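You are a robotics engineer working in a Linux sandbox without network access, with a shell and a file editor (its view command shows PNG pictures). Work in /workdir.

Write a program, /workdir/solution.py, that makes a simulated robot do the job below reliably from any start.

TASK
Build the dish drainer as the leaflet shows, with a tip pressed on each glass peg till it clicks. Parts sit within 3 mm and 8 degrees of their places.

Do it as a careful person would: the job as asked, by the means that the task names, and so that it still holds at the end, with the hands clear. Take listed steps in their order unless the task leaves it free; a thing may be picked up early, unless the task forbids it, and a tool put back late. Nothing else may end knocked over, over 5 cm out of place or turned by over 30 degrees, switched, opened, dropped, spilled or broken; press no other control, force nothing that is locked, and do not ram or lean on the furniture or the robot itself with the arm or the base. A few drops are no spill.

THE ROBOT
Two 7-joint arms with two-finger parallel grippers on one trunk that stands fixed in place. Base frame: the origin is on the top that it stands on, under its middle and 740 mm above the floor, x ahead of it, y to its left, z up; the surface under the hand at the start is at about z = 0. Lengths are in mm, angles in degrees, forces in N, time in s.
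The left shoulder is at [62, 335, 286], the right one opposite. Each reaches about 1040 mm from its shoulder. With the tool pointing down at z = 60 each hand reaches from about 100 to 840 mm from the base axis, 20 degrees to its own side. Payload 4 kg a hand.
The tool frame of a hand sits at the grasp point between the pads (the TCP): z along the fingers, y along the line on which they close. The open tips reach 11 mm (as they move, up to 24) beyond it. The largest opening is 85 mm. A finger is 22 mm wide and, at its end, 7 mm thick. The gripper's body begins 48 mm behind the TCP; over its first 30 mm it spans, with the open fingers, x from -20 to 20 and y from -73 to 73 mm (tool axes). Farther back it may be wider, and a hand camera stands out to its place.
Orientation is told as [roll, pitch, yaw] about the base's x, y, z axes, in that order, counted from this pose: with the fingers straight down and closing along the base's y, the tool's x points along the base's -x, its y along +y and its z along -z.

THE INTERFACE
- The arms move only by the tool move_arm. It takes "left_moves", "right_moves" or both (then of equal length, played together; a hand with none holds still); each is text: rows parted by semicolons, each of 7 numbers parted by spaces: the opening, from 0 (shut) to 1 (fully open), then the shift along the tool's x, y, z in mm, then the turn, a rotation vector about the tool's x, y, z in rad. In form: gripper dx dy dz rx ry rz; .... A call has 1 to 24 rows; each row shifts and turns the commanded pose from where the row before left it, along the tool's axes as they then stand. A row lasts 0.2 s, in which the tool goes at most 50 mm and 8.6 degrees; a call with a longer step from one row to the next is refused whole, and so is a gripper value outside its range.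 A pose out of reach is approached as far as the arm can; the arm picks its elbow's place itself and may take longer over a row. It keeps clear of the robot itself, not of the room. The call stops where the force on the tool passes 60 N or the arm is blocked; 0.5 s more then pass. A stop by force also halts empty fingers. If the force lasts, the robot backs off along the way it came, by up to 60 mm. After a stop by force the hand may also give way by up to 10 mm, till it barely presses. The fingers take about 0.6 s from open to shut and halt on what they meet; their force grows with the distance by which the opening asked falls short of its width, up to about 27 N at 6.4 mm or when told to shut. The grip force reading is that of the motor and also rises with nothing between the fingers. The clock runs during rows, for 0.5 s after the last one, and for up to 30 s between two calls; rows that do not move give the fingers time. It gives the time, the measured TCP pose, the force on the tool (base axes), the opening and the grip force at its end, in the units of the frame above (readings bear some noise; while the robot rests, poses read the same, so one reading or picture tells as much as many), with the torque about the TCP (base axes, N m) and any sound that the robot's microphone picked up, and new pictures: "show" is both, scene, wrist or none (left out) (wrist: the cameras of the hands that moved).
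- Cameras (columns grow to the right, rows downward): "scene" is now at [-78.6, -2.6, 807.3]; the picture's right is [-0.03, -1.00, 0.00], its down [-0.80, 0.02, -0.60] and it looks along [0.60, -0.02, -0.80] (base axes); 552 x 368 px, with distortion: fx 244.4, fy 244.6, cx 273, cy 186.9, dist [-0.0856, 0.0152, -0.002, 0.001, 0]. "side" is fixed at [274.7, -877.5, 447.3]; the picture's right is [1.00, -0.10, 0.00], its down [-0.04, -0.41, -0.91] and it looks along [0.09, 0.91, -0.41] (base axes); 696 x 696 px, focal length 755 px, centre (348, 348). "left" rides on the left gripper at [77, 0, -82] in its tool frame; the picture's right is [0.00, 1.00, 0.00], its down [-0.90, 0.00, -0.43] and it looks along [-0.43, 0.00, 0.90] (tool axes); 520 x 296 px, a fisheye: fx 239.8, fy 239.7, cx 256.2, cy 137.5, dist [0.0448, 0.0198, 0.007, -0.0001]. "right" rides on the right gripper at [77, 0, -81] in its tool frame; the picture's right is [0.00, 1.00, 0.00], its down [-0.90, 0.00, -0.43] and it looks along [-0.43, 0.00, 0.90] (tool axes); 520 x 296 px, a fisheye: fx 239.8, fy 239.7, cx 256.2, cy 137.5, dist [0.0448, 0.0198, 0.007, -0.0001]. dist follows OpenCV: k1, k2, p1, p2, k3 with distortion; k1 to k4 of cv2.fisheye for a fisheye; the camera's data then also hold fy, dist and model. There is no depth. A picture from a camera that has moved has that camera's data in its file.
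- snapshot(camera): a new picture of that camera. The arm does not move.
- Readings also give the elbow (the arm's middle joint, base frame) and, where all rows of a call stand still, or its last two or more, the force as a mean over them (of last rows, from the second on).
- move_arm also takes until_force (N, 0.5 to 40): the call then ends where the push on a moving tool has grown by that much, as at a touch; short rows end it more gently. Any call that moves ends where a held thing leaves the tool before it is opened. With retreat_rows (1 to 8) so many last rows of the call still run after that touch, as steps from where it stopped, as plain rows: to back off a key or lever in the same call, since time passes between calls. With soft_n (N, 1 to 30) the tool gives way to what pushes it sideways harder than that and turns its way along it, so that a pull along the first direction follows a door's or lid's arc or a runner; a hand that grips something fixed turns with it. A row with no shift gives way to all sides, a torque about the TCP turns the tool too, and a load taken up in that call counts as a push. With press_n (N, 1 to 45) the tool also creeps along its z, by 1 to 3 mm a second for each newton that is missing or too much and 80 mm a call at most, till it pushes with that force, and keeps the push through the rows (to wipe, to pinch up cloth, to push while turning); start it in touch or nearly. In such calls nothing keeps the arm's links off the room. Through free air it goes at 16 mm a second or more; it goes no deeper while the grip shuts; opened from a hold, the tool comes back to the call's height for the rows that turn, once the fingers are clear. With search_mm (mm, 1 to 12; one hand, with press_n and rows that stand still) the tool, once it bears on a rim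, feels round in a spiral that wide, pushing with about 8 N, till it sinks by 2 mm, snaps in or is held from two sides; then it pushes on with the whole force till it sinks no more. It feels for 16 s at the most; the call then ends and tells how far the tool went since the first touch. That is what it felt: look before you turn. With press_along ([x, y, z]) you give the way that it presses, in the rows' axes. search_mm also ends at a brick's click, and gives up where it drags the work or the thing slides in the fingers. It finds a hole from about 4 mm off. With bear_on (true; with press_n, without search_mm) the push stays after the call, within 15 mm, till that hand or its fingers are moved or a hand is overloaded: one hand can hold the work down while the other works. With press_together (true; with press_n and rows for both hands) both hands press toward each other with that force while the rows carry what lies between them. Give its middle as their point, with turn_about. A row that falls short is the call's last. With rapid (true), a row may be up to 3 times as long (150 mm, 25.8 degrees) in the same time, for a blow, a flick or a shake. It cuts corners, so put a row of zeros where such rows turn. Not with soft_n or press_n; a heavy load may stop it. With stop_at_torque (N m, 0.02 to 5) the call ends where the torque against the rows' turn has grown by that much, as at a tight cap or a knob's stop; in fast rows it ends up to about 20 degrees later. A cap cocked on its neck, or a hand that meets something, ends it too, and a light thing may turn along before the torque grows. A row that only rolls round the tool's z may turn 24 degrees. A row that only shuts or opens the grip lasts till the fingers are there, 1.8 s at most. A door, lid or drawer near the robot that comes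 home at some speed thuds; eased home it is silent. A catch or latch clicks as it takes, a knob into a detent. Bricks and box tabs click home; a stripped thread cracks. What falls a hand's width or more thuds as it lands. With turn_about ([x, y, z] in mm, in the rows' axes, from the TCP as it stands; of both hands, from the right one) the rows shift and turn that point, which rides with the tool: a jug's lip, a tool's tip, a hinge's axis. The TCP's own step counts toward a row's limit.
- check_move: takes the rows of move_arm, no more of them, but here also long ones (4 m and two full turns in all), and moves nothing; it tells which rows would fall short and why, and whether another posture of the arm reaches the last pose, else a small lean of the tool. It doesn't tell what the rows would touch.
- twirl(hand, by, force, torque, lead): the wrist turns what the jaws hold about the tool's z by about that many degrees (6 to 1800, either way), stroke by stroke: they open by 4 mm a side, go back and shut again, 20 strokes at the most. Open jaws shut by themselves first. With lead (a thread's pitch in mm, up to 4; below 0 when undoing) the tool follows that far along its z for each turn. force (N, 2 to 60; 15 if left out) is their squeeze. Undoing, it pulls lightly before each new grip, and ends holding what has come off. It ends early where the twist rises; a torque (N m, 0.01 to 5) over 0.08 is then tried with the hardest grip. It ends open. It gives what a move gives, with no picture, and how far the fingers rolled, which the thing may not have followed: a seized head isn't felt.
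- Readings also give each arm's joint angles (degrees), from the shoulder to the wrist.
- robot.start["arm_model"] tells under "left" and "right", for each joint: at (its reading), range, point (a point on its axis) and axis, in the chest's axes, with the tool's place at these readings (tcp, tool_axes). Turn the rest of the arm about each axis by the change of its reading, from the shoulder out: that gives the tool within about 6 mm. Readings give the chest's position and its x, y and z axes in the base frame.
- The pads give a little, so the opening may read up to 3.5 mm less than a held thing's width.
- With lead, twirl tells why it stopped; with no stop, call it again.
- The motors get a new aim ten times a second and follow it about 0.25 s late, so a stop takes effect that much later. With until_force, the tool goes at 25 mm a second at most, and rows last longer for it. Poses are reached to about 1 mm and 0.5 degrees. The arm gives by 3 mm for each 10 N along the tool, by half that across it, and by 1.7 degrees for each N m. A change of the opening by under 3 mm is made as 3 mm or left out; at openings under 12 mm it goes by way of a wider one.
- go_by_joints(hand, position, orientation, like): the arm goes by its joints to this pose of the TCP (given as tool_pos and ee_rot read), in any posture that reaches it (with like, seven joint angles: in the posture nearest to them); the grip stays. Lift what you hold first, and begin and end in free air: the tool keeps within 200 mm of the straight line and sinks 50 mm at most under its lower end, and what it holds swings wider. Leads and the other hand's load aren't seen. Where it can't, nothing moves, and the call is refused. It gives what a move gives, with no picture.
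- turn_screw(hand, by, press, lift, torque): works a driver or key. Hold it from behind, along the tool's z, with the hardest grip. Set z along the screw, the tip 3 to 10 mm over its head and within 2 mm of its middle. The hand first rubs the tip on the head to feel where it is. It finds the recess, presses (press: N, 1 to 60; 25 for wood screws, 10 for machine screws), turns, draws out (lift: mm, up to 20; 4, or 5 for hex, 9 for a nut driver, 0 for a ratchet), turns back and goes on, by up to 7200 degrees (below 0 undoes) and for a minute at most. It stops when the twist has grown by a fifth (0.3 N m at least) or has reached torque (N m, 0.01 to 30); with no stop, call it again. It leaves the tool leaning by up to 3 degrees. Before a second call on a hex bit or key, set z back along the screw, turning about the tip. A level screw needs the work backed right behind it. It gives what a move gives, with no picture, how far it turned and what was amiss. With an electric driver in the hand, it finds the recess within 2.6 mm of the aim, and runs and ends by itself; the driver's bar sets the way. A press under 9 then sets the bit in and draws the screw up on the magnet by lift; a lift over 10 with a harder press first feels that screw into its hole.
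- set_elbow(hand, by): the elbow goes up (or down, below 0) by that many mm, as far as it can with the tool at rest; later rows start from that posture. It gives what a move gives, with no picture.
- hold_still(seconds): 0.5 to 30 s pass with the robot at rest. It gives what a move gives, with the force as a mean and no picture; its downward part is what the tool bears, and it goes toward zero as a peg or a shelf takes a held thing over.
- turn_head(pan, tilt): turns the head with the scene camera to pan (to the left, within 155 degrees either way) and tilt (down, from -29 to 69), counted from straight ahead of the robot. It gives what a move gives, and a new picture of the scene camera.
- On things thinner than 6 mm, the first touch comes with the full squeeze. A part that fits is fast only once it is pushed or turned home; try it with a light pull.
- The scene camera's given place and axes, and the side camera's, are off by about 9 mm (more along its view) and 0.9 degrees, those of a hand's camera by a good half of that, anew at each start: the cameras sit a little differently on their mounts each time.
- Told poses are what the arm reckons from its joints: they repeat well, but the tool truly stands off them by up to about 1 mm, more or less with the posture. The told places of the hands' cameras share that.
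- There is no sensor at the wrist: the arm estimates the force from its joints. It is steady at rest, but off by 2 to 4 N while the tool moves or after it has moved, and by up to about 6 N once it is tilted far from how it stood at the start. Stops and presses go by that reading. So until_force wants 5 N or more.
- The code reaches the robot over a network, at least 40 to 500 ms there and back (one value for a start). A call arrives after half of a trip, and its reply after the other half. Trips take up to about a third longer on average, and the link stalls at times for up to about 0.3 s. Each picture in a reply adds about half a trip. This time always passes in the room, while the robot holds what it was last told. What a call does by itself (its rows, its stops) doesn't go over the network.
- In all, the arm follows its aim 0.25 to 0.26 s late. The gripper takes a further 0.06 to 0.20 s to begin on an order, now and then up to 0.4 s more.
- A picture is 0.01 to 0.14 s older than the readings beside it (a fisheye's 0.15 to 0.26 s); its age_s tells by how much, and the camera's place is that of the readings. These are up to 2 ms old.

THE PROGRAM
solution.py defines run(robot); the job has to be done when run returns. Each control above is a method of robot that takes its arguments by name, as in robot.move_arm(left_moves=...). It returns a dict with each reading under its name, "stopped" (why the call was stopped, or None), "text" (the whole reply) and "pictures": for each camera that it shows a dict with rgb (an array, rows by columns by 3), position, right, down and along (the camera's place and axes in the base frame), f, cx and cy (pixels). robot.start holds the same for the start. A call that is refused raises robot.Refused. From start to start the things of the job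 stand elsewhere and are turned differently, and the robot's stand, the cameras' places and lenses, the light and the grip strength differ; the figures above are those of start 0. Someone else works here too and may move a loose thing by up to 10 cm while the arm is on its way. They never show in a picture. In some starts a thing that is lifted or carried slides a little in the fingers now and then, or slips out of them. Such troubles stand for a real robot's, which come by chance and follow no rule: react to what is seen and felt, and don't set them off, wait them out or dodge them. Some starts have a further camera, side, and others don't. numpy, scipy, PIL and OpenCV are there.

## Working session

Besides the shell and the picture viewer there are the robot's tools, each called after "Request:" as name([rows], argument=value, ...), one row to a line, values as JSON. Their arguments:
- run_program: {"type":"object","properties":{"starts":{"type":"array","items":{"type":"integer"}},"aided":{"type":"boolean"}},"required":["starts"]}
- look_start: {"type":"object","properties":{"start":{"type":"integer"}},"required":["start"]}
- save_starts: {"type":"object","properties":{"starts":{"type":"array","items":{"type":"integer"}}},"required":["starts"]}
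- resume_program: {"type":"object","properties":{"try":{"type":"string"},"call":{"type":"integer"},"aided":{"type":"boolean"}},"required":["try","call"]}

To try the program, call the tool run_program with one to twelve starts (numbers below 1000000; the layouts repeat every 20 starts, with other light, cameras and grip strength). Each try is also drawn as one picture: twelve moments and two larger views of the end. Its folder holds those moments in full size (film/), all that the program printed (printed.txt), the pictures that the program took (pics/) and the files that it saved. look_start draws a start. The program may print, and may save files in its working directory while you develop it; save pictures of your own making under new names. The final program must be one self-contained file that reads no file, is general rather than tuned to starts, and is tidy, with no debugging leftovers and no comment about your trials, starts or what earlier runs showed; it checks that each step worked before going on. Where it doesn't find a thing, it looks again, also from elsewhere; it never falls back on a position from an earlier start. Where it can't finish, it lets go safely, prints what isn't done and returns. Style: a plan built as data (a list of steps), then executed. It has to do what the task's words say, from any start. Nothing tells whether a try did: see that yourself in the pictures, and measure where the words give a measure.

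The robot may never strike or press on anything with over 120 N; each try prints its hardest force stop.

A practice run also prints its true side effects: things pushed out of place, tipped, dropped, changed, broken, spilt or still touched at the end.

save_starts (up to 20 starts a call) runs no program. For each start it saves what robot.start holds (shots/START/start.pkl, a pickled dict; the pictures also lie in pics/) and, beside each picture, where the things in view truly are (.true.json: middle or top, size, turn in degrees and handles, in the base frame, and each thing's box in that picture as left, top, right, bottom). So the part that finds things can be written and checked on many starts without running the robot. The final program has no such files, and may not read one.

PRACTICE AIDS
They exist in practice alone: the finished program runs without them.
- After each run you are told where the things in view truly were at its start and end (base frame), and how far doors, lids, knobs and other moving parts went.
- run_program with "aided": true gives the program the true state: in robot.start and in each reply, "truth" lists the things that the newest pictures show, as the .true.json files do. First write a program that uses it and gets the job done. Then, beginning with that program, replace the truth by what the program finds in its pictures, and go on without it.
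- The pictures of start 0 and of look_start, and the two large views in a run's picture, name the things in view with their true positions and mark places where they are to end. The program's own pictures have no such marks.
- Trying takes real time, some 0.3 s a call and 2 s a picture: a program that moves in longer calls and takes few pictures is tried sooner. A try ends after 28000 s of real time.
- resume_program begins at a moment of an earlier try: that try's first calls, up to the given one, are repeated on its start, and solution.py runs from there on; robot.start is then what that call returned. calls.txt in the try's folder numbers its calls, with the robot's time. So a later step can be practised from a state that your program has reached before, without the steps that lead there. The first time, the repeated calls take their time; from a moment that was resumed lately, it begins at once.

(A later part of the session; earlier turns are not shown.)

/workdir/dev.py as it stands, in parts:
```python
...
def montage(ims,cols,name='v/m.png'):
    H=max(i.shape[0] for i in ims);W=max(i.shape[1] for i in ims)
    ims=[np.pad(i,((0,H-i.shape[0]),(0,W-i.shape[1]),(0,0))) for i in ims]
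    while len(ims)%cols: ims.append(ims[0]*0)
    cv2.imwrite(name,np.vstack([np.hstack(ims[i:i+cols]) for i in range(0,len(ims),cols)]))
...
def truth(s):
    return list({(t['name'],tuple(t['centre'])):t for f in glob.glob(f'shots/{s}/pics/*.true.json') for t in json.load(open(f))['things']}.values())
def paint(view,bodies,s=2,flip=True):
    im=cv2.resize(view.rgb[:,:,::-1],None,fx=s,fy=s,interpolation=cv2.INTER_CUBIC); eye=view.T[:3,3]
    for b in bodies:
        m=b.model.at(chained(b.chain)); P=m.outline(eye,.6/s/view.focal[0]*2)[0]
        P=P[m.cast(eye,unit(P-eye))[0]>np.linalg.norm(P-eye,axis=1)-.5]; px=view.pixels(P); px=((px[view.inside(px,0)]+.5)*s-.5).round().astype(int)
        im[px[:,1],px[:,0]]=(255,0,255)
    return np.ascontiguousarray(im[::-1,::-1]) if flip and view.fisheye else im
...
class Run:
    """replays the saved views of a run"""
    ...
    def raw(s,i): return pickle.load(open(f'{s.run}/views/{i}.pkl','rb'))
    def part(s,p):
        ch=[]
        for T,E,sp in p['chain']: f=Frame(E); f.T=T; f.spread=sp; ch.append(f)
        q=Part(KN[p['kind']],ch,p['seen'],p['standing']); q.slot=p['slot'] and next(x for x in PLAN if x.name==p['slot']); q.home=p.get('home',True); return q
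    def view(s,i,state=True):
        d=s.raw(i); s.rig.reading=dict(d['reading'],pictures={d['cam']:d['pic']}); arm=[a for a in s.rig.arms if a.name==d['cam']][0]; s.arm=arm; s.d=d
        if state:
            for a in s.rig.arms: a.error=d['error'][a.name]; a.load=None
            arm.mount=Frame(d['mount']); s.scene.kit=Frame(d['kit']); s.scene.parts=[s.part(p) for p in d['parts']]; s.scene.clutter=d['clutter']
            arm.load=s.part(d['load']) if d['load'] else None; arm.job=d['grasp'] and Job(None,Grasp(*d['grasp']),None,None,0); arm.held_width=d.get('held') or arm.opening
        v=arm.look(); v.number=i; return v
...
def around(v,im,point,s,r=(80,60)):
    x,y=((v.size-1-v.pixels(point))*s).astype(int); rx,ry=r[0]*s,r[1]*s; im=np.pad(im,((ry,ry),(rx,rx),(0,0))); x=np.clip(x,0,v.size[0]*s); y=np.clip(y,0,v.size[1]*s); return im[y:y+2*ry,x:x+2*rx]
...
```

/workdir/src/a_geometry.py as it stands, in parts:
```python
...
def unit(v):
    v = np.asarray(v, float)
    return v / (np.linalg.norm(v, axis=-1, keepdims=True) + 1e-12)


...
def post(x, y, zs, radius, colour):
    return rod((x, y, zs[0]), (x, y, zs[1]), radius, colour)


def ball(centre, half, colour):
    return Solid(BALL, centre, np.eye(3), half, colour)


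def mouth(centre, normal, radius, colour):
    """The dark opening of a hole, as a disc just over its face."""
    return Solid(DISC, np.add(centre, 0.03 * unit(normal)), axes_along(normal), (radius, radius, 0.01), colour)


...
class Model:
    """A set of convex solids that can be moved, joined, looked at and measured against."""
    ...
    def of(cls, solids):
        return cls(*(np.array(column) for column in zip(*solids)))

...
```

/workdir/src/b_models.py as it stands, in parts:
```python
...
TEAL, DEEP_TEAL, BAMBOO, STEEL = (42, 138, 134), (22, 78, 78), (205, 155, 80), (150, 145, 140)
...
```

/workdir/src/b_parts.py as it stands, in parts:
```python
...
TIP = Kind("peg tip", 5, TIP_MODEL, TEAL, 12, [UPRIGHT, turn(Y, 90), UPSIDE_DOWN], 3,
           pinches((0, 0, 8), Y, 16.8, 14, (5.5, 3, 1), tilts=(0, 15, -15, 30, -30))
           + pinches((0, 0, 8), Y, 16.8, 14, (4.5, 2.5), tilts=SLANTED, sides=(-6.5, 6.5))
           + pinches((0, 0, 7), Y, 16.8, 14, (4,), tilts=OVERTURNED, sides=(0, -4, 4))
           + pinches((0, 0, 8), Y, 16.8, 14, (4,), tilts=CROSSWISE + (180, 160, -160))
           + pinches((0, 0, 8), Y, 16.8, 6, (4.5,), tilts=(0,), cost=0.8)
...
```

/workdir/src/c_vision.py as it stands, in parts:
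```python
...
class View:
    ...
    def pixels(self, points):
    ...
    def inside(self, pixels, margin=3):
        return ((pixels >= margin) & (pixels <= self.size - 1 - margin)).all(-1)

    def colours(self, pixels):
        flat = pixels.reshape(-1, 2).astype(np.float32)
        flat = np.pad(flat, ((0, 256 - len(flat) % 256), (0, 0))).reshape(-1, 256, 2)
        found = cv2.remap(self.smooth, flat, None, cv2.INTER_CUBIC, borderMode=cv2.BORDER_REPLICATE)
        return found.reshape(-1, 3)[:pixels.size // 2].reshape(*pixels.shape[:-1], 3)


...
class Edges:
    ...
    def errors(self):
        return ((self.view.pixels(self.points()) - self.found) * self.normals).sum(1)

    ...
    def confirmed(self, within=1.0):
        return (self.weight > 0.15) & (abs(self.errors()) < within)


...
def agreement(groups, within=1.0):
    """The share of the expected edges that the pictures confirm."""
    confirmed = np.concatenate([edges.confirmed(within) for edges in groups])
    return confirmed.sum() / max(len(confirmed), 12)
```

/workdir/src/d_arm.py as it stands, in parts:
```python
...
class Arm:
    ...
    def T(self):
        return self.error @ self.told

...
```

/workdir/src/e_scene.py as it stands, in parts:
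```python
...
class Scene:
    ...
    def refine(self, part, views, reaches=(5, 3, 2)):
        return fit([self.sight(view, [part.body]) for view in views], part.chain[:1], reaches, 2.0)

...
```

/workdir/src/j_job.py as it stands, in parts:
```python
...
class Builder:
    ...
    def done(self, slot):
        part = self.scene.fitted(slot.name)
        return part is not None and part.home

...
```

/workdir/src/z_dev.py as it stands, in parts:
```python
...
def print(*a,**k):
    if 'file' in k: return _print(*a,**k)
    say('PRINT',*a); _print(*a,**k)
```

```bash
cd /workdir && cat src/i_handling.py src/z_dev.py exp/res.py ed.py dev.py lg.sh
```

```text
# ---------------------------------------------------------------- taking, fitting and releasing

SEATED = 2.5
SLIDES = [(0, 0), (5, 0), (10, 0), (0, 10), (0, -10), (0, 22), (0, -22)]


class Handler:
    def __init__(self, rig, scene, mover):
        self.rig, self.scene, self.mover = rig, scene, mover

    def take(self, job):
        """Picks a part up, if a last look shows it as it was."""
        arm, kind, grasp, planned = job.pick.arm, job.part.kind, job.grasp, job.part.T
        self.mover.set_fingers(arm, grasp.opening)
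        self.mover.go(job.pick)
        self.scene.update(arm.look(), job.part)
        part = self.scene.nearest(kind, carry(planned, kind.middle), 6)
        if part is None or part.slot or gap_between(kind.nearest(part.T, planned), planned)[1] > 12:
            raise Setback(f"the {kind.name} is not as it was last seen")
        found = kind.nearest(part.T, planned)
        T = found @ inverse(planned) @ job.pick.path[1][0]
        stopped = arm.glide(backed(T, 10), until_force=9) or arm.glide(T, step=4, until_force=9)
        if not stopped:
            arm.grip(0)
        if stopped or not -4.5 < arm.opening - grasp.width < 2:
            arm.grip(grasp.opening)
            arm.glide(backed(T, STANDOFF), step=10)
            part.seen_from = np.inf
            raise Setback(f"the fingers missed the {kind.name}")
        self.scene.parts.remove(part)
        arm.load = Part.held(kind, from_twist(twist_of(inverse(arm.T) @ T) * (1, 0, 1, 0, 1, 0)) @ inverse(grasp.T), grasp)
        arm.job, arm.held_width = job._replace(part=part), arm.opening
        self.mover.expect(arm, arm.glide(raised(arm.T, LIFT), step=10))

    def poised(self, arm, goal, height):
        """The tool's pose that holds its load so high over a goal."""
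        return arm.load.kind.nearest(goal, arm.T @ arm.load.T) @ shift(z=height) @ inverse(arm.load.T)

    def height(self, arm, goal):
        return carry(inverse(goal) @ arm.T, arm.load.T[:3, 3])[2]

    def align(self, arm, hosts=()):
        """Sets right, by one picture, where the tool, its load and the parts that are to take the load are."""
        view, load = arm.look(), arm.load
        arm.check_load()
        fixed = [Body(TRAY, [self.scene.kit])] + [host.body for host in hosts]
        fit([self.scene.sight(view, fixed)], [view.chain[0]] + [host.chain[0] for host in hosts], (6, 3, 2), 2.0)
        arm.adopt(view)

        def try_out(part, reaches):
            view.robot[-1] = Body(part.kind.model, view.chain[:1] + part.chain)
            hits = fit([self.scene.sight(view, view.robot[-1:])], part.chain[:1], reaches, 2.0)[0].confirmed(1.2)
            return hits.sum() / max(len(hits), 12), part

        before = load.T
        best = try_out(load, (6, 3, 2))
        if best[0] < 0.55:
            pinch, down = shift(z=finger_end(arm.opening) - 10), arm.T[2, :3] * (-1, 0, -1)
            slid = [shift(*mm * down) @ pinch @ turn(Y, degrees) @ inverse(pinch) @ before for mm, degrees in SLIDES]
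            other = max((try_out(Part.held(load.kind, T, arm.job.grasp, 5), (10, 6, 3, 2)) for T in slid),
                        key=lambda tried: tried[0])
            best = other if other[0] > best[0] + 0.1 else best
        arm.load = best[1]
        return best[0]

    def insert(self, place, slot):
        """Fits the part in hand into its slot and lets go."""
        arm, hosts = place.arm, [self.scene.fitted(name) for name in slot.hosts]
        self.mover.go(place)
        for _ in range(3):
            for gap in (8, 5):
                self.align(arm, hosts)
                self.lower(arm, self.scene.goal(slot), slot.depth + gap, 3)
            goal = self.scene.goal(slot)
            self.lower(arm, goal, slot.depth + 2.5, 1.5)
            if self.enter(arm, goal, slot):
                clicked = slot.clicks and self.press(arm, self.poised(arm, goal, 0), 22)
                if slot.clicks or self.sink(arm, goal, hosts):
                    return self.leave(arm, slot, clicked)
            self.mover.expect(arm, arm.glide(raised(arm.T, slot.depth + HOVER - self.height(arm, goal)), step=8))
        raise Setback(f"the {slot.kind.name} does not go in")

    def lower(self, arm, goal, height, step, force=8):
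        """Lowers the load toward a height over its goal till it bears. Returns the height that it gets to."""
        arm.glide(self.poised(arm, goal, height), step=step, until_force=force)
        arm.check_load()
        return self.height(arm, goal)

    def enter(self, arm, goal, slot):
        """Starts the load into its slot, feeling round for it if it lands on a rim."""
        if slot.clicks:
            return self.lower(arm, goal, slot.depth - 5, 1, 7) < slot.depth + 1.5
        if self.lower(arm, goal, slot.depth - 5, 1, 7) > slot.depth - 2.5:
            arm.play([arm.row()] * 2, press_n=9, search_mm=3, press_along=(-goal[:3, 2] @ arm.T[:3, :3]).tolist())
            arm.check_load()
            self.ease(arm, 9)
        return self.height(arm, goal) < slot.depth - 2.5

    def sink(self, arm, goal, hosts):
        """Lowers a load that has entered its slot on to its seat."""
        for force in (9, 14):
            stops = np.arange(3, self.height(arm, goal) - 3, 24)[::-1]
            if all(self.lower(arm, goal, height, 4, force) < height + 2 for height in stops):
                self.lower(arm, goal, -8, 1, force)
            if self.height(arm, goal) > SEATED - 1:
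                self.align(arm, hosts)
            if self.height(arm, goal) < SEATED:
                return True
        return False

    def press(self, arm, seat, limit):
        """Pushes the tool down toward a pose till a click, in stages aimed anew, since the arm gives sideways."""
        clicked = False
        for _ in range(14):
            arm.glide(pose([*seat[:2, 3], arm.T[2, 3] - 3], seat[:3, :3]), step=1)
            arm.check_load()
            clicked = arm.clicked
            if clicked or arm.push > limit or arm.T[2, 3] < seat[2, 3] - 2:
                break
        self.ease(arm, arm.push)
        return clicked or arm.clicked

    def ease(self, arm, force):
        """Takes most of a push off again."""
        if force > 5:
            arm.glide(raised(arm.T, 0.5 * force), step=2)

    def let_go(self, arm):
        arm.load = None
        arm.grip(arm.job.grasp.opening)
        self.mover.expect(arm, arm.glide(backed(arm.T, RETREAT), step=15))

    def leave(self, arm, slot, clicked):
        """Lets go of a part in its slot and looks whether it sits there."""
        height = max(self.height(arm, self.scene.goal(slot)), 0)
        part = Part.in_slot(slot, self.scene.goal(slot) @ shift(z=0 if clicked else height), 3)
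        self.scene.parts.append(part)
        self.let_go(arm)
        self.verify(part, arm.look(), clicked)

    def verify(self, part, view, pressed):
        """Marks a part as home if the view shows it seated; one that is not there at all is given up."""
        slot = part.slot
        fit([self.scene.sight(view, [Body(TRAY, [self.scene.kit])])], view.chain[:1], (5, 3, 2))
        if not self.scene.confirm(part, view):
            self.scene.parts.remove(part)
            self.scene.update(view)
            raise Setback(f"the {slot.kind.name} is not seen in its place")
        goal = self.scene.goal(slot)
        off = twist_of(inverse(goal) @ slot.kind.nearest(part.T, goal))
        if off[2] < SEATED and np.degrees(np.hypot(*off[3:5])) < 6 and (pressed or not slot.clicks):
            part.chain, part.home = Part.in_slot(slot, goal).chain, True
            self.scene.confirm(part, view)
        elif not slot.clicks:
            part.slot = None
            raise Setback(f"the {slot.kind.name} is not seated")

    def press_home(self, part):
        """Presses a tip that sits on its peg home with the shut fingers' ends."""
        top = carry(self.scene.goal(part.slot), (0, 0, part.kind.hull[:, 2].max() + finger_end(0)))
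        poses = [pose(top, (turn(Z, yaw) @ HAND_DOWN)[:3, :3]) for yaw in range(0, 360, 30)]
        options = roomy([Option([(raised(T, 35), 0), (T, 0)], 0) for T in poses], self.scene.obstacles(without=[part]), -1)
        reach = next(iter(self.mover.reaches(options)), None)
        if reach is None:
            raise Setback(f"no hand gets at {part.slot.name}")
        arm = reach.arm
        self.mover.set_fingers(arm, 0)
        self.mover.go(reach)
        view, host = arm.look(), self.scene.fitted(part.slot.hosts[0])
        fit([self.scene.sight(view, [Body(TRAY, [self.scene.kit]), host.body])], [view.chain[0], host.chain[0]])
        arm.adopt(view)
        top = carry(self.scene.goal(part.slot), (0, 0, part.kind.hull[:, 2].max() + finger_end(0)))
        seat = pose(top, reach.path[1][0][:3, :3])
        arm.glide(raised(seat, 12), raised(seat, 0), step=(5, 1.5), until_force=6)
        clicked = self.press(arm, seat, 30)
        down = abs(arm.T[2, 3] - seat[2, 3]) < SEATED
        self.mover.expect(arm, arm.glide(raised(seat, RETREAT), step=15))
        part.chain = Part.in_slot(part.slot, self.scene.goal(part.slot), 3).chain
        self.verify(part, arm.look(), clicked or down)

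    def set_down(self, place):
        """Sets the part in hand down at the end of a path and lets go."""
        arm, kind = place.arm, place.arm.load.kind
        goal = place.path[1][0] @ arm.load.T
        self.mover.go(place)
        self.align(arm)
        T = goal @ inverse(arm.load.T)
        arm.glide(raised(T, 4), raised(T, -6), step=(4, 1), until_force=6)
        arm.check_load()
        self.scene.parts.append(Part.lying(kind, goal))
        self.let_go(arm)


# ======== development hooks
import pickle as _pk, time as _tm, os as _os
np.set_printoptions(suppress=True, linewidth=200, precision=2)
cv2.setNumThreads(1)
_LOG = dict(slot=None, views=[], n=0, t0=_tm.time(), rig=None, scene=None)
def six(T): v=twist_of(T); return np.r_[v[:3],np.degrees(v[3:])].round(2)
def desc(p):
    T=p.T; return f"{p.kind.name.split()[-1]}{p.middle.round(1).tolist()} tilt{np.degrees(np.arccos(T[2,2].clip(-1,1))):.0f} yaw{np.degrees(np.arctan2(T[1,1],T[0,1]))-90:.0f} d{p.seen_from:.0f}"
def say(*a):
    r=_LOG['rig']; print(f"[{r.reading['time']:.0f}s c{_LOG['n']} r{_tm.time()-_LOG['t0']:.0f} p{_tm.process_time():.0f}]",*a,file=open('log.txt','a'))
def _wrap(cls,name):
    def deco(f):
        old=getattr(cls,name)
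        setattr(cls,name,lambda *a,**k: f(old,*a,**k))
    return deco
@_wrap(Rig,'__init__')
def _(old,s,robot): old(s,robot); _LOG['rig']=s; _pk.dump({k:v for k,v in robot.start.items() if k!='pictures'},open('start.pkl','wb'))
@_wrap(Scene,'__init__')
def _(old,s,rig): old(s,rig); _LOG['scene']=s
@_wrap(Rig,'call')
def _(old,s,c,**k):
    old(s,c,**k); _LOG['n']+=1
    with open('replies.txt','a') as f: f.write(f"--- {_LOG['n']} {c} { {a:(b if len(str(b))<60 else str(b)[:60]+'..') for a,b in k.items()} }\n{s.reading['text']}\n")
    r=s.reading; extra=[l for l in r['text'].split('\n') if l and not l.startswith(('left joints allow','right joints allow','left_','right_','time','chest','head pan','truth','picture'))]
    for arm in s.arms:
        sl=_LOG['slot']
        if sl and arm.load and c=='move_arm' and f'{arm.name}_moves' in k and 'show' not in k:
            P=arm.T@arm.load.T; G=_LOG['scene'].goal(sl); d=six(inverse(G)@sl.kind.nearest(P,G))
            say('    mv',len(k[f'{arm.name}_moves'].split(';')),{a:b for a,b in k.items() if 'moves' not in a},'foot',d.round(1),'F',np.round(arm.read('contact_force'),1),'w',arm.opening,*[e.split('; the commanded')[0].replace('the force on the tool changed by as much as was asked','F')[:170] for e in extra]); return
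    if r['stopped'] or any('sound' in e for e in extra): say('    !',c,*[e[:170] for e in extra])
def _pstate(p): return dict(kind=p.kind.name,chain=[(f.T.copy(),f.expected.copy(),f.spread.copy()) for f in p.chain],seen=p.seen_from,standing=p.standing,slot=p.slot.name if p.slot else None,home=p.home)
@_wrap(Arm,'look')
def _(old,s):
    v=old(s); sc=_LOG['scene']; r=s.rig.reading; i=len(_LOG['views']); v.number=i; _LOG['views'].append(1)
    _os.makedirs('views',exist_ok=True)
    _pk.dump(dict(cam=s.name,pic=r['pictures'].get(s.name),reading={k:x for k,x in r.items() if k!='pictures'},error={a.name:a.error for a in s.rig.arms},mount=s.mount.T.copy(),mount0=s.mount.expected,mounts={a.name:a.mount and a.mount.T.copy() for a in s.rig.arms},asked={a.name:a.asked for a in s.rig.arms},held=s.held_width,
        kit=sc.kit.T.copy(),parts=[_pstate(p) for p in sc.parts],load=_pstate(s.load) if s.load else None,grasp=tuple(s.job.grasp) if s.job else None,clutter=sc.clutter,call=_LOG['n']),open(f'views/{i}.pkl','wb'))
    return v
@_wrap(Scene,'update')
def _(old,s,view,*a,**k):
    before=list(s.parts); t=_tm.time(); r=old(s,view,*a,**k)
    gone=[p for p in before if p not in s.parts]; new=[p for p in s.parts if p not in before]
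    if gone or new: say(f"  view {getattr(view,'number','-')} ({_tm.time()-t:.1f}s)",*['-'+desc(p)+';' for p in gone],*['+'+desc(p)+';' for p in new])
    return r
@_wrap(Lookout,'fit_camera')
def _(old,s,arm,views,first):
    r=old(s,arm,views,first); say('camera',arm.name,r,six(inverse(arm.mount.expected)@arm.mount.T),'kit',six(s.scene.kit.T),'err',six(arm.error)); return r
@_wrap(Lookout,'search')
def _(old,s,*a,**k):
    r=old(s,*a,**k); say('search done; missing',[k.name for k in s.scene.missing()]); return r
@_wrap(Chooser,'job')
def _(old,s,part,goals,depth,*a,**k):
    t=_tm.time(); j=old(s,part,goals,depth,*a,**k)
    f=lambda T:f"tilt{np.degrees(np.arccos(-T[2,2].clip(-1,1))):.0f} cam{np.degrees(np.arctan2(T[1,0],T[0,0])):.0f}"
    say(f'job {_tm.time()-t:.1f}s',desc(part),j and f"{j.pick.arm.name} g{[g is j.grasp for g in part.kind.grasps].index(True)} cost{j.cost:.2f} pick {f(j.pick.path[1][0])} place {f(j.place.path[1][0])}"); return j
@_wrap(Handler,'take')
def _(old,s,job):
    old(s,job); a=job.pick.arm; say('  taken w',a.held_width,'load',six(job.grasp.T@a.load.T).round(1))
@_wrap(Handler,'align')
def _(old,s,arm,*a,**k):
    e0=arm.T; l0=arm.load.T; r=old(s,arm,*a,**k)
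    say('  align',len(_LOG['views'])-1,'load',six(arm.load.T@inverse(l0)).round(1),'tool',six(inverse(e0)@arm.T)[:3].round(1),f'ok {r:.2f}'); return r
@_wrap(Handler,'insert')
def _(old,s,job,slot):
    _LOG['slot']=slot
    try: return old(s,job,slot)
    finally: _LOG['slot']=None
@_wrap(Handler,'press_home')
def _(old,s,part): say('  PRESS_HOME'); return old(s,part)
@_wrap(Handler,'set_down')
def _(old,s,place): say('  SET_DOWN',place.path[1][0][:3,3].round()); return old(s,place)
@_wrap(Handler,'verify')
def _(old,s,part,view,*a,**k):
    sl=part.slot; G=s.scene.goal(sl); q=Part.in_slot(sl,part.T,3); q.chain[0].expected=part.chain[0].expected
    o=s.scene.confirm; res=[]
    def spy(p,v,*b):
        if p is part and not res: T=p.chain[0].T; res.append(f'{agreement(s.scene.refine(p,[v]),1.2):.2f} {six(inverse(G)@p.kind.nearest(p.T,G)).round(1)}'); p.chain[0].T=T
        return o(p,v,*b)
    s.scene.confirm=spy
    try: old(s,part,view,*a,**k)
    finally: del s.scene.confirm; say('  verify',sl.name,view.number,'home',part.home,*res)
@_wrap(Builder,'carry_out')
def _(old,s,slot): say('=====',slot.name); return old(s,slot)
_print=print
def print(*a,**k):
    if 'file' in k: return _print(*a,**k)
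    say('PRINT',*a); _print(*a,**k)
def restore(robot,run,i):
    import pickle,glob
    base='/workdir/runs/'+run; now=robot.start; first=pickle.load(open(base+'/start.pkl','rb'))
    robot.start=dict(first,**now); rig=Rig(robot); sc=Scene(rig); d=pickle.load(open(f'{base}/views/{i}.pkl','rb'))
    KN={k.name:k for k in KINDS}
    def part(p):
        ch=[]
        for T,E,sp in p['chain']: f=Frame(E); f.T=T; f.spread=sp; ch.append(f)
        q=Part(KN[p['kind']],ch,p['seen'],p['standing']); q.slot=p['slot'] and next(x for x in PLAN if x.name==p['slot']); q.home=p.get('home',True); return q
    mounts=d.get('mounts')
    if not mounts:
        mounts={}
        for k in range(8,len(glob.glob(base+'/views/*'))): e=pickle.load(open(f'{base}/views/{k}.pkl','rb')); mounts[e['cam']]=e['mount']
    for a in rig.arms:
        a.error=d['error'][a.name]; a.mount=Frame(mounts[a.name])
        if a.name==d['cam']:
            arm=a
            if d['load']: a.load=part(d['load']); a.job=Job(None,Grasp(*d['grasp']),None,None,0); a.held_width=d.get('held') or a.opening; a.asked=0
    sc.kit=Frame(d['kit']); sc.parts=[part(p) for p in d['parts']]; sc.clutter=d['clutter']
    return rig,sc,arm
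SL={s.name:s for s in PLAN}
import sys
def sub(f,a,b,n=1):
    p='/workdir/src/'+f; s=open(p).read(); assert s.count(a)==n,(f,a[:60],s.count(a)); open(p,'w').write(s.replace(a,b))
def block(f,start,end,new):
    "replaces from the text start up to (not including) the text end; end None: to the end of the file"
    p='/workdir/src/'+f; s=open(p).read(); assert s.count(start)==1,(f,start,s.count(start)); i=s.index(start); j=len(s) if end is None else s.index(end,i+1); open(p,'w').write(s[:i]+new+s[j:])
import pickle,sys,glob,time,json
for f in sorted(glob.glob('/workdir/src/[a-y]_*.py')): exec(compile(open(f).read(),f,'exec'))
np.set_printoptions(suppress=True,linewidth=200,precision=2)
def six(T): v=twist_of(T); return np.r_[v[:3],np.degrees(v[3:])].round(2)
def draw(groups,s=2,flip=True):
    v=groups[0].view; im=cv2.resize(v.rgb[:,:,::-1],None,fx=s,fy=s,interpolation=cv2.INTER_CUBIC)
    for e in groups:
        if e.view is not v: continue
        for p,ok in zip(v.pixels(e.points()),e.confirmed()):
            x,y=((p+.5)*s-.5).round().astype(int); im[max(y,0):y+2,max(x,0):x+2]=(0,255,0) if ok else (0,0,255)
    return np.ascontiguousarray(im[::-1,::-1]) if flip and v.fisheye else im
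def montage(ims,cols,name='v/m.png'):
    H=max(i.shape[0] for i in ims);W=max(i.shape[1] for i in ims)
    ims=[np.pad(i,((0,H-i.shape[0]),(0,W-i.shape[1]),(0,0))) for i in ims]
    while len(ims)%cols: ims.append(ims[0]*0)
    cv2.imwrite(name,np.vstack([np.hstack(ims[i:i+cols]) for i in range(0,len(ims),cols)]))
def byview(groups):
    d={}
    for e in groups: d.setdefault(id(e.view),[]).append(e)
    return list(d.values())
class FR:
    class Refused(Exception): pass
def fake(s):
    r=FR(); r.start=pickle.load(open(f'shots/{s}/start.pkl','rb')); return Rig(r)
def truth(s):
    return list({(t['name'],tuple(t['centre'])):t for f in glob.glob(f'shots/{s}/pics/*.true.json') for t in json.load(open(f))['things']}.values())
def paint(view,bodies,s=2,flip=True):
    im=cv2.resize(view.rgb[:,:,::-1],None,fx=s,fy=s,interpolation=cv2.INTER_CUBIC); eye=view.T[:3,3]
    for b in bodies:
        m=b.model.at(chained(b.chain)); P=m.outline(eye,.6/s/view.focal[0]*2)[0]
        P=P[m.cast(eye,unit(P-eye))[0]>np.linalg.norm(P-eye,axis=1)-.5]; px=view.pixels(P); px=((px[view.inside(px,0)]+.5)*s-.5).round().astype(int)
        im[px[:,1],px[:,0]]=(255,0,255)
    return np.ascontiguousarray(im[::-1,::-1]) if flip and view.fisheye else im
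def desc(p):
    T=p.T; return f"{p.kind.name.split()[-1]}{p.middle.round(1).tolist()} tilt{np.degrees(np.arccos(T[2,2].clip(-1,1))):.0f} yaw{np.degrees(np.arctan2(T[1,1],T[0,1]))-90:.0f} d{p.seen_from:.0f}"
KN={k.name:k for k in KINDS}
class Run:
    """replays the saved views of a run"""
    def __init__(s,run):
        s.run=run if '/' in run else 'runs/'+run; r=FR(); r.start=pickle.load(open(s.run+'/start.pkl','rb')); s.rig=Rig(r); s.scene=Scene(s.rig); s.truth=r.start.get('truth')
        s.n=len(glob.glob(s.run+'/views/*.pkl')); s.mover=Mover(s.rig,s.scene); s.lookout=Lookout(s.rig,s.scene,s.mover)
        s.rig.call=lambda *a,**k:None
    def raw(s,i): return pickle.load(open(f'{s.run}/views/{i}.pkl','rb'))
    def part(s,p):
        ch=[]
        for T,E,sp in p['chain']: f=Frame(E); f.T=T; f.spread=sp; ch.append(f)
        q=Part(KN[p['kind']],ch,p['seen'],p['standing']); q.slot=p['slot'] and next(x for x in PLAN if x.name==p['slot']); q.home=p.get('home',True); return q
    def view(s,i,state=True):
        d=s.raw(i); s.rig.reading=dict(d['reading'],pictures={d['cam']:d['pic']}); arm=[a for a in s.rig.arms if a.name==d['cam']][0]; s.arm=arm; s.d=d
        if state:
            for a in s.rig.arms: a.error=d['error'][a.name]; a.load=None
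            arm.mount=Frame(d['mount']); s.scene.kit=Frame(d['kit']); s.scene.parts=[s.part(p) for p in d['parts']]; s.scene.clutter=d['clutter']
            arm.load=s.part(d['load']) if d['load'] else None; arm.job=d['grasp'] and Job(None,Grasp(*d['grasp']),None,None,0); arm.held_width=d.get('held') or arm.opening
        v=arm.look(); v.number=i; return v
    def calibrated(s):
        try: kit,mounts,errors=pickle.load(open(s.run+'/cal.pkl','rb'))
        except FileNotFoundError:
            s.scene.kit=Frame(s.raw(0)['kit'])
            for k,arm in enumerate(s.rig.arms):
                vs=[s.view(i,False) for i in range(4*k,4*k+4)]; assert s.lookout.fit_camera(arm,vs,k==0)
            kit,mounts,errors=s.scene.kit.T,[a.mount.T for a in s.rig.arms],[a.error for a in s.rig.arms]; pickle.dump((kit,mounts,errors),open(s.run+'/cal.pkl','wb'))
        s.scene.kit=Frame(kit); s.scene.parts=s.scene.stocked()
        for a,m,e in zip(s.rig.arms,mounts,errors): a.mount=Frame(m); a.error=e
        return s
def tdesc(T): return ' '.join(f"{t['name'].split()[-1]}{[int(x) for x in t['centre']]}y{t['yaw']:.0f}t{t['tilt']}" for t in T if t['name'] not in('plate hoop','glass peg','pot divider'))
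def around(v,im,point,s,r=(80,60)):
    x,y=((v.size-1-v.pixels(point))*s).astype(int); rx,ry=r[0]*s,r[1]*s; im=np.pad(im,((ry,ry),(rx,rx),(0,0))); x=np.clip(x,0,v.size[0]*s); y=np.clip(y,0,v.size[1]*s); return im[y:y+2*ry,x:x+2*rx]
def near(R,kind,p): return min((q for q in R.scene.parts if q.kind is kind),key=lambda q:np.linalg.norm(q.middle-p))
#!/bin/bash
# lg.sh run: compact log
sed -E "s/(left|right) joints allow a turn about the tool's z of: \[[^]]*\]//; s/ r[0-9]+ p[0-9]+\]/]/; s/  +/ /g; s/\[ /[/g; s/ \]/]/g; s/-0\.( |\])/0\1/g; s/until_force/uf/" runs/$1/log.txt | grep -v "'show': 'wrist'" | cut -c1-${2:-200}
```

```bash
cd /workdir && ls runs && cat zv.py sv.py && for r in runs/*; do echo $r $(ls $r/views 2>/dev/null | wc -l); done && ./lg.sh 010_start25 | grep -n -i "pot" | head -20
```

```text
002_start1
003_start0
004_start0
005_start7
006_start0
006_start10
007_start21
007_start23
007_start25
007_start27
007_start34
007_start36
008_start20
008_start21
009_start21
010_start21
010_start25
011_start21
# zv.py run cols scale rx ry views... : zoom about the load's foot (or 'x,y,z' given after @)
from dev import *
R=Run(sys.argv[1]); cols=int(sys.argv[2]); s=int(sys.argv[3]); r=(int(sys.argv[4]),int(sys.argv[5])); ims=[]
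for a in sys.argv[6:]:
    a,_,at=a.partition('@'); bare=a.endswith('b'); i=int(a.rstrip('b')); v=R.view(i)
    bodies=[] if bare else [Body(KIT,[R.scene.kit])]+[p.body for p in R.scene.parts]+v.robot[3:]
    p=np.array(eval(at),float) if at else (R.arm.T@R.arm.load.T)[:3,3]
    im=np.ascontiguousarray(around(v,paint(v,bodies,s),p,s,r)); cv2.putText(im,a,(5,20),0,.7,(0,255,255),2); ims.append(im)
montage(ims,cols)
# sv.py run cols scale views... : paints the believed state over saved views
from dev import *
R=Run(sys.argv[1]); cols=int(sys.argv[2]); s=int(sys.argv[3]); ims=[]
for a in sys.argv[4:]:
    bare=a.endswith('b'); i=int(a.rstrip('b')); v=R.view(i)
    bodies=[] if bare else [Body(KIT,[R.scene.kit])]+[p.body for p in R.scene.parts]+v.robot[:1]+v.robot[3:]
    im=paint(v,bodies,s); cv2.putText(im,a,(5,20),0,.7,(0,255,255),2); ims.append(im)
montage(ims,cols)
runs/002_start1 0
runs/003_start0 0
runs/004_start0 0
runs/005_start7 0
runs/006_start0 0
runs/006_start10 0
runs/007_start21 18
runs/007_start23 9
runs/007_start25 10
runs/007_start27 8
runs/007_start34 9
runs/007_start36 13
runs/008_start20 42
runs/008_start21 63
runs/009_start21 4
runs/010_start21 88
runs/010_start25 248
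runs/011_start21 0
3:[69s c20] view 0 (4.5s) +pot[357.3, -275.5, 49.4] tilt0 yaw0 d353; +tip[198.0, -97.9, 8.4] tilt90 yaw-84 d382;
37:[186s c73] view 19 (9.8s) -pot[357.3, -275.1, 48.4] tilt1 yaw0 d216; +pot[356.7, -275.0, 48.4] tilt0 yaw0 d216;
272:[938s c406] ===== pot
273:[938s c406] job 0.1s pot[356.7, -275.0, 48.4] tilt0 yaw0 d216 right g0 cost0.62 pick tilt0 cam0 place tilt0 cam-0
274:[953s c409] view 85 (6.9s) -pot[357.6, -274.9, 49.1] tilt0 yaw0 d182; +pot[357.5, -275.0, 49.1] tilt0 yaw0 d179;
299:[1073s c440] verify pot 92 home True 0.63 [1.3 -0.2 -0.6 -0.1 -0.5 0.2]
330:[1141s c478] PRINT divider: the pot divider is not seated
376:[1248s c528] PRINT divider: the pot divider does not go in
388:[1477s c608] search done; missing ['pot divider']
392:[1684s c668] search done; missing ['pot divider']
501:[2306s c869] PRINT divider: the pot divider is not as it was last seen
504:[2310s c872] PRINT divider: the pot divider is not as it was last seen
506:[2326s c879] PRINT divider: the fingers missed the pot divider
508:[2512s c955] search done; missing ['pot divider']
```

```bash
cd /workdir && export OMP_NUM_THREADS=1 OPENBLAS_NUM_THREADS=1 && cat rp.py && ./lg.sh 010_start21 220 | grep -v " mv " | grep -v align | cut -c1-200 | tail -75
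```

```text
import re,ast
def replies(run):
    out={}
    for blk in open(f'runs/{run}/replies.txt').read().split('--- ')[1:]:
        head,_,body=blk.partition('\n'); n=int(head.split()[0]); d=dict(head=head,ctl=head.split()[1],text=body)
        for l in body.split('\n'):
            k,_,v=l.partition(': ')
            try: d[k]=ast.literal_eval(v)
            except Exception: pass
        out[n]=d
    return out
[807s c364] view 76 (1.3s) -tip[440.0, -140.0, 30.0] tilt90 yaw83 d161; +tip[439.9, -140.0, 30.0] tilt90 yaw80 d161;
[816s c368] taken w 14.8 load [0. 0. 0.1 0. -0.1 0.]
[816s c368] SET_DOWN [357. 0. 50.]
[826s c373] ! move_arm stopped in row 11 (left hand): the force on the tool changed by as much as was asked; the commanded pose now lies on the row's line, as far along as the tool got
[834s c378] view 78 (1.3s) -tip[357.2, 2.0, 29.7] tilt90 yaw-270 d184; +tip[357.2, 2.1, 29.7] tilt90 yaw-270 d184;
[834s c378] job 1.8s tip[357.2, 2.1, 29.7] tilt90 yaw-270 d184 left g19 cost2.53 pick tilt45 cam-90 place tilt45 cam-180
[851s c384] view 79 (1.3s) -tip[357.4, 2.6, 29.7] tilt90 yaw90 d161; +tip[458.8, 1.1, 31.6] tilt0 yaw0 d192;
[851s c384] PRINT tip 4: the peg tip is not as it was last seen
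[851s c384] job 0.9s tip[458.8, 1.1, 31.6] tilt0 yaw0 d192 None
[851s c384] job 0.1s tip[530.2, 51.2, 8.9] tilt90 yaw-185 d185 None
[851s c384] job 1.0s tip[458.8, 1.1, 31.6] tilt0 yaw0 d192 None
[851s c384] job 0.8s tip[458.8, 1.1, 31.6] tilt0 yaw0 d192 None
[851s c384] job 0.0s tip[458.8, 1.1, 31.6] tilt0 yaw0 d192 None
[851s c384] job 0.1s tip[530.2, 51.2, 8.9] tilt90 yaw-185 d185 None
[851s c384] job 0.1s tip[530.2, 51.2, 8.9] tilt90 yaw-185 d185 None
[851s c384] job 0.0s tip[530.2, 51.2, 8.9] tilt90 yaw-185 d185 None
[851s c384] ===== tip 5
[851s c384] ===== rail 1
[874s c391] view 80 (2.3s) -rail[292.2, 258.0, 22.0] tilt0 yaw-0 d200; +rail[292.2, 258.0, 22.0] tilt0 yaw-0 d200;
[874s c391] job 0.2s rail[292.2, 258.0, 22.0] tilt0 yaw-0 d200 right g0 cost0.69 pick tilt0 cam90 place tilt0 cam90
[882s c394] view 81 (2.3s) -rail[293.1, 258.0, 22.2] tilt0 yaw-0 d168; +rail[293.1, 258.0, 22.3] tilt0 yaw-0 d166;
[892s c398] taken w 24.2 load [0. -0.3 -0.2 0.1 0. 0.]
[914s c412] verify rail 1 84 home True 0.98 [0.7 0. -0.1 0.2 0.1 -0.1]
[914s c412] ===== rail 2
[922s c416] view 85 (2.3s) -rail[147.6, 179.0, 32.2] tilt163 yaw31 d200; +rail[157.2, 155.9, 17.6] tilt5 yaw31 d221;
[922s c416] job 0.1s rail[157.2, 155.9, 17.6] tilt5 yaw31 d221 right g1 cost0.74 pick tilt5 cam121 place tilt0 cam90
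[930s c419] view 86 (1.5s) -rail[157.6, 155.5, 17.6] tilt6 yaw31 d172; +rail[147.1, 169.7, 30.4] tilt94 yaw-149 d176;
[930s c419] PRINT rail 2: the bamboo rail is not as it was last seen
[930s c419] job 0.0s rail[147.1, 169.7, 30.4] tilt94 yaw-149 d176 None
[930s c419] job 0.0s rail[147.1, 169.7, 30.4] tilt94 yaw-149 d176 None
[930s c419] job 0.1s rail[147.1, 169.7, 30.4] tilt94 yaw-149 d176 None
[930s c419] ===== hoop 1
[930s c419] ===== hoop 2
[930s c419] ===== hoop 3
[930s c419] ===== hoop 4
[930s c419] ===== hoop 5
[930s c419] ===== hoop 6
[930s c419] ===== pot
[946s c423] view 87 (8.0s) -pot[397.0, -290.4, 50.5] tilt1 yaw85 d339; +pot[407.3, -300.5, 38.3] tilt90 yaw-102 d211;
[946s c423] job 0.4s pot[407.3, -300.5, 38.3] tilt90 yaw-102 d211 None
[946s c423] job 0.7s pot[407.3, -300.5, 38.3] tilt90 yaw-102 d211 None
[946s c423] job 0.5s pot[407.3, -300.5, 38.3] tilt90 yaw-102 d211 None
[946s c423] job 0.0s pot[407.3, -300.5, 38.3] tilt90 yaw-102 d211 None
[946s c423] ===== divider
[946s c423] ===== peg 5
[946s c423] job 0.0s peg[434.8, -395.5, 18.0] tilt90 yaw-231 d200 None
[946s c423] job 0.0s peg[434.8, -395.5, 18.0] tilt90 yaw-231 d200 None
[946s c423] job 0.1s peg[434.8, -395.5, 18.0] tilt90 yaw-231 d200 None
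[946s c423] ===== tip 4
[946s c423] job 1.3s tip[458.8, 1.1, 31.6] tilt0 yaw0 d192 None
[946s c423] job 0.1s tip[530.2, 51.2, 8.9] tilt90 yaw-185 d185 None
[946s c423] job 1.4s tip[458.8, 1.1, 31.6] tilt0 yaw0 d192 None
[946s c423] job 1.1s tip[458.8, 1.1, 31.6] tilt0 yaw0 d192 None
[946s c423] job 0.0s tip[458.8, 1.1, 31.6] tilt0 yaw0 d192 None
[946s c423] job 0.1s tip[530.2, 51.2, 8.9] tilt90 yaw-185 d185 None
[946s c423] job 0.2s tip[530.2, 51.2, 8.9] tilt90 yaw-185 d185 None
[946s c423] job 0.0s tip[530.2, 51.2, 8.9] tilt90 yaw-185 d185 None
[946s c423] ===== tip 5
[946s c423] ===== rail 2
[946s c423] job 0.0s rail[147.1, 169.7, 30.4] tilt94 yaw-149 d176 None
[946s c423] job 0.0s rail[147.1, 169.7, 30.4] tilt94 yaw-149 d176 None
[946s c423] job 0.0s rail[147.1, 169.7, 30.4] tilt94 yaw-149 d176 None
[946s c423] ===== hoop 1
[946s c423] ===== hoop 2
[946s c423] ===== hoop 3
[946s c423] ===== hoop 4
[946s c423] ===== hoop 5
[946s c423] ===== hoop 6
[946s c423] ===== pot
[946s c423] job 0.3s pot[407.3, -300.5, 38.3] tilt90 yaw-102 d211 None
[946s c423] job 0.6s pot[407.3, -300.5, 38.3] tilt90 yaw-102 d211 None
[946s c423] job 0.7s pot[407.3, -300.5, 38.3] tilt90 yaw-102 d211 None
[946s c423] job 0.0s pot[407.3, -300.5, 38.3] tilt90 yaw-102 d211 None
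[946s c423] ===== divider
[979s c424] PRINT Not done: peg 5, tip 4, tip 5, rail 2, hoop 1, hoop 2, hoop 3, hoop 4, hoop 5, hoop 6, pot, divider
```

```bash
cd /workdir && export OMP_NUM_THREADS=1 OPENBLAS_NUM_THREADS=1 && cat > tipset.py <<'EOF'
# collects crops of loose tips seen from near by
from dev import *
out=[]
for run in sys.argv[1:]:
    R=Run(run); last=[]
    for i in range(R.n):
        d=R.raw(i)
        if d['pic'] is None: continue
        nxt=R.raw(min(i+1,R.n-1))
        tips=[p for p in d['parts']+nxt['parts'] if p['kind']=='peg tip' and not p['slot']]
        if not tips or i<8: continue
        v=R.view(i); eye=v.T[:3,3]; done=[]
        for p in tips:
            q=R.part(p); dist=np.linalg.norm(q.middle-eye)
            if dist>300 or not v.inside(v.pixels(q.middle),15) or any(np.linalg.norm(q.middle-m)<10 for m in done): continue
            done.append(q.middle); px=v.pixels(q.middle); c=v.colours(px[None]+np.mgrid[-4:5,-4:5].reshape(2,-1).T)
            if np.mean(c[:,1]>c[:,0]*1.2)<.4: continue
            out.append((run,i,q.middle,dist,np.degrees(np.arccos(q.T[2,2])),np.degrees(np.arccos(unit(eye-q.middle)[2]))))
pickle.dump(out,open('tipset.pkl','wb')); print(len(out))
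EOF
python3 tipset.py 007_start21 007_start23 007_start25 007_start34 007_start36 008_start20 008_start21 010_start21 010_start25
```

```text
154
```

```bash
cd /workdir && export OMP_NUM_THREADS=1 OPENBLAS_NUM_THREADS=1 && cat > t20.py <<'EOF'
from dev import *
S=pickle.load(open('tipset.pkl','rb')); ims=[]; Rs={}
S=[(k,s) for k,s in enumerate(S) if s[3]<230]; print(len(S))
for k,(run,i,m,dist,tilt,ang) in S[:84]:
    R=Rs.get(run) or Rs.setdefault(run,Run(run)); v=R.view(i)
    im=cv2.resize(v.rgb[:,:,::-1],None,fx=3,fy=3,interpolation=cv2.INTER_CUBIC)[::-1,::-1]
    im=np.ascontiguousarray(around(v,im,m,3,(22,22))); cv2.putText(im,f'{k} t{tilt:.0f} a{ang:.0f}',(2,12),0,.45,(0,255,255),1); ims.append(im)
montage(ims,12)
EOF
python3 t20.py
```

```text
106
```

View /workdir/v/m.png

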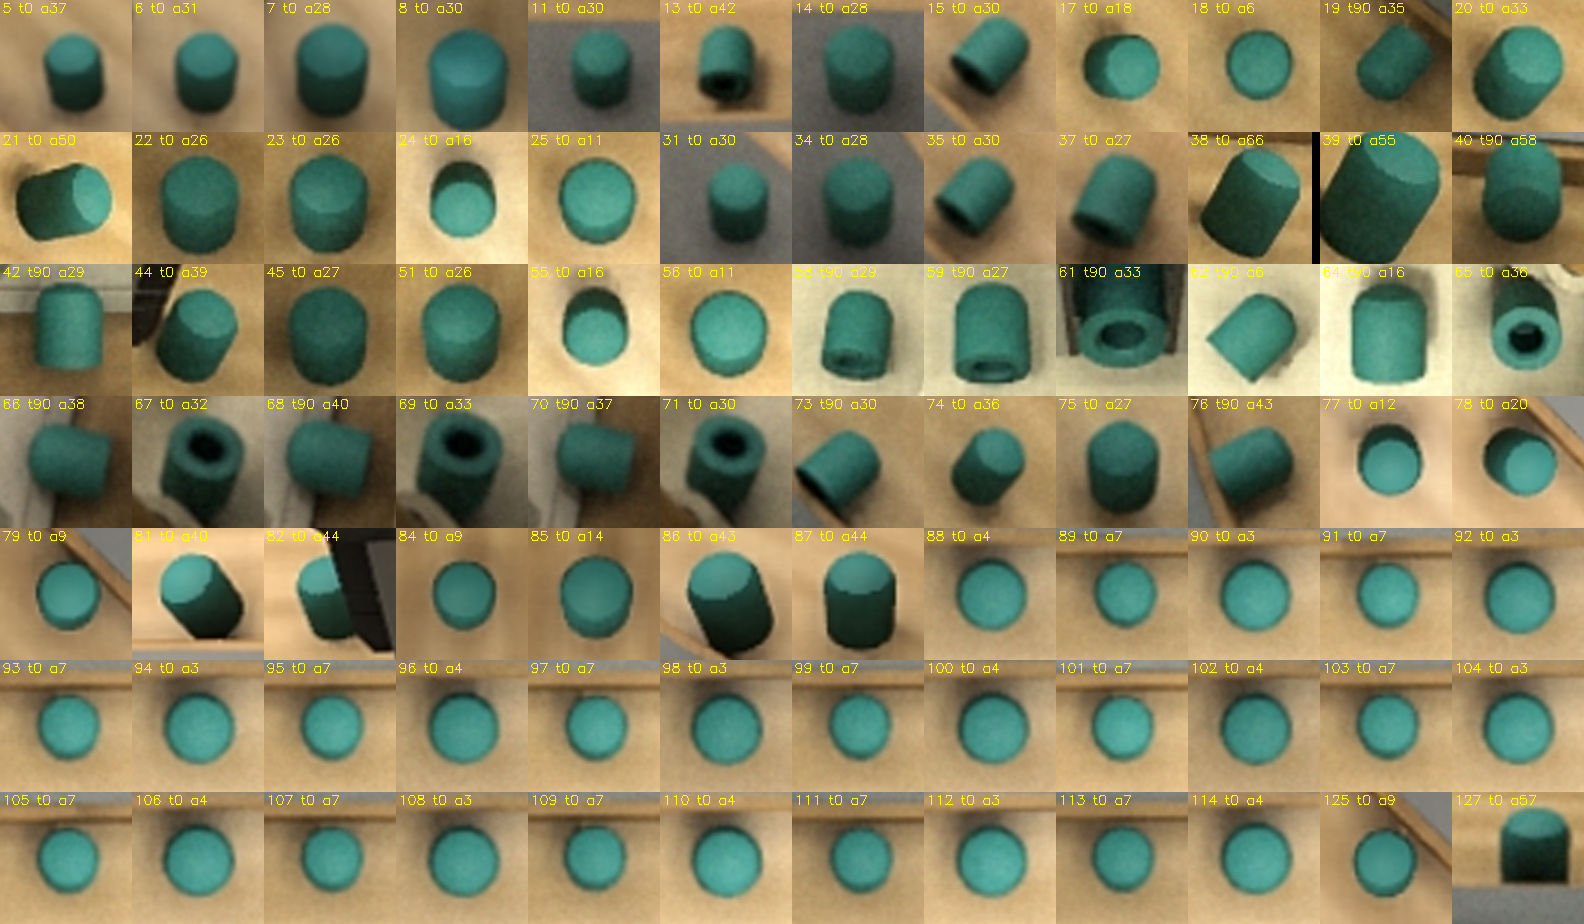

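```bash
cd /workdir && export OMP_NUM_THREADS=1 OPENBLAS_NUM_THREADS=1 && cat > t21.py <<'EOF'
from dev import *
S=pickle.load(open('tipset.pkl','rb')); Rs={}
def tipmodel(L,h,r=8.4,m=4.2): return Model.of([post(0, 0, (0, L), r, TEAL), ball((0, 0, L), (r-.01, r-.01, h), TEAL), mouth((0, 0, 0), -Z, m, (8, 25, 25))])
ims=[]
for L,h in ((15,5.3),(17,3.3),(18,2.3)):
  TIP.model=tipmodel(L,h)
  for k in (38,39,21,86,87,62,64,59,58,42):
    run,i,m,dist,tilt,ang=S[k]; R=Rs.get(run) or Rs.setdefault(run,Run(run)); v=R.view(i)
    c=[p for p in R.scene.parts if p.kind is TIP and np.linalg.norm(p.middle-m)<8]
    if not c: c=[p for p in map(R.part,R.raw(i+1)['parts']) if p.kind is TIP and np.linalg.norm(p.middle-m)<8]; R.scene.parts+=c
    p=c[0]; g=R.scene.refine(p,[v],(5,3,2,2)); e=g[0]
    print(L,k,f'{agreement(g,.6):.2f} rms {np.sqrt(np.mean(e.errors()[e.confirmed(1.5)]**2)):.2f}',end=' | ')
    im=np.ascontiguousarray(around(v,paint(v,[p.body],4),m,4,(20,22))); ims.append(im)
  print()
montage(ims,10)
print([t for t in truth(0) if 'tip' in t['name']])
EOF
python3 t21.py
```

```text
15 38 0.98 rms 0.20 | 15 39 0.99 rms 0.22 | 15 21 1.00 rms 0.21 | 15 86 0.95 rms 0.24 | 15 87 0.97 rms 0.26 | 15 62 0.96 rms 0.28 | 15 64 0.97 rms 0.23 | 15 59 0.74 rms 0.50 | 15 58 0.78 rms 0.29 | 15 42 0.63 rms 0.57 | 
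17 38 0.80 rms 0.50 | 17 39 0.77 rms 0.55 | 17 21 0.71 rms 0.52 | 17 86 0.71 rms 0.56 | 17 87 0.66 rms 0.61 | 17 62 0.82 rms 0.50 | 17 64 0.72 rms 0.60 | 17 59 0.52 rms 0.80 | 17 58 0.56 rms 0.62 | 17 42 0.83 rms 0.51 | 
18 38 0.69 rms 0.54 | 18 39 0.57 rms 0.58 | 18 21 0.59 rms 0.53 | 18 86 0.58 rms 0.59 | 18 87 0.59 rms 0.51 | 18 62 0.78 rms 0.43 | 18 64 0.68 rms 0.53 | 18 59 0.50 rms 0.58 | 18 58 0.52 rms 0.50 | 18 42 0.81 rms 0.41 | 
[{'name': 'peg tip', 'centre': [239.0, -427.0, 8.0], 'size': [17.0, 17.0, 20.0], 'yaw': 2.0, 'tilt': 90, 'foot_top_z': [-2.0, 18.0], 'box': [-12, -65, 5, -46]}]
```

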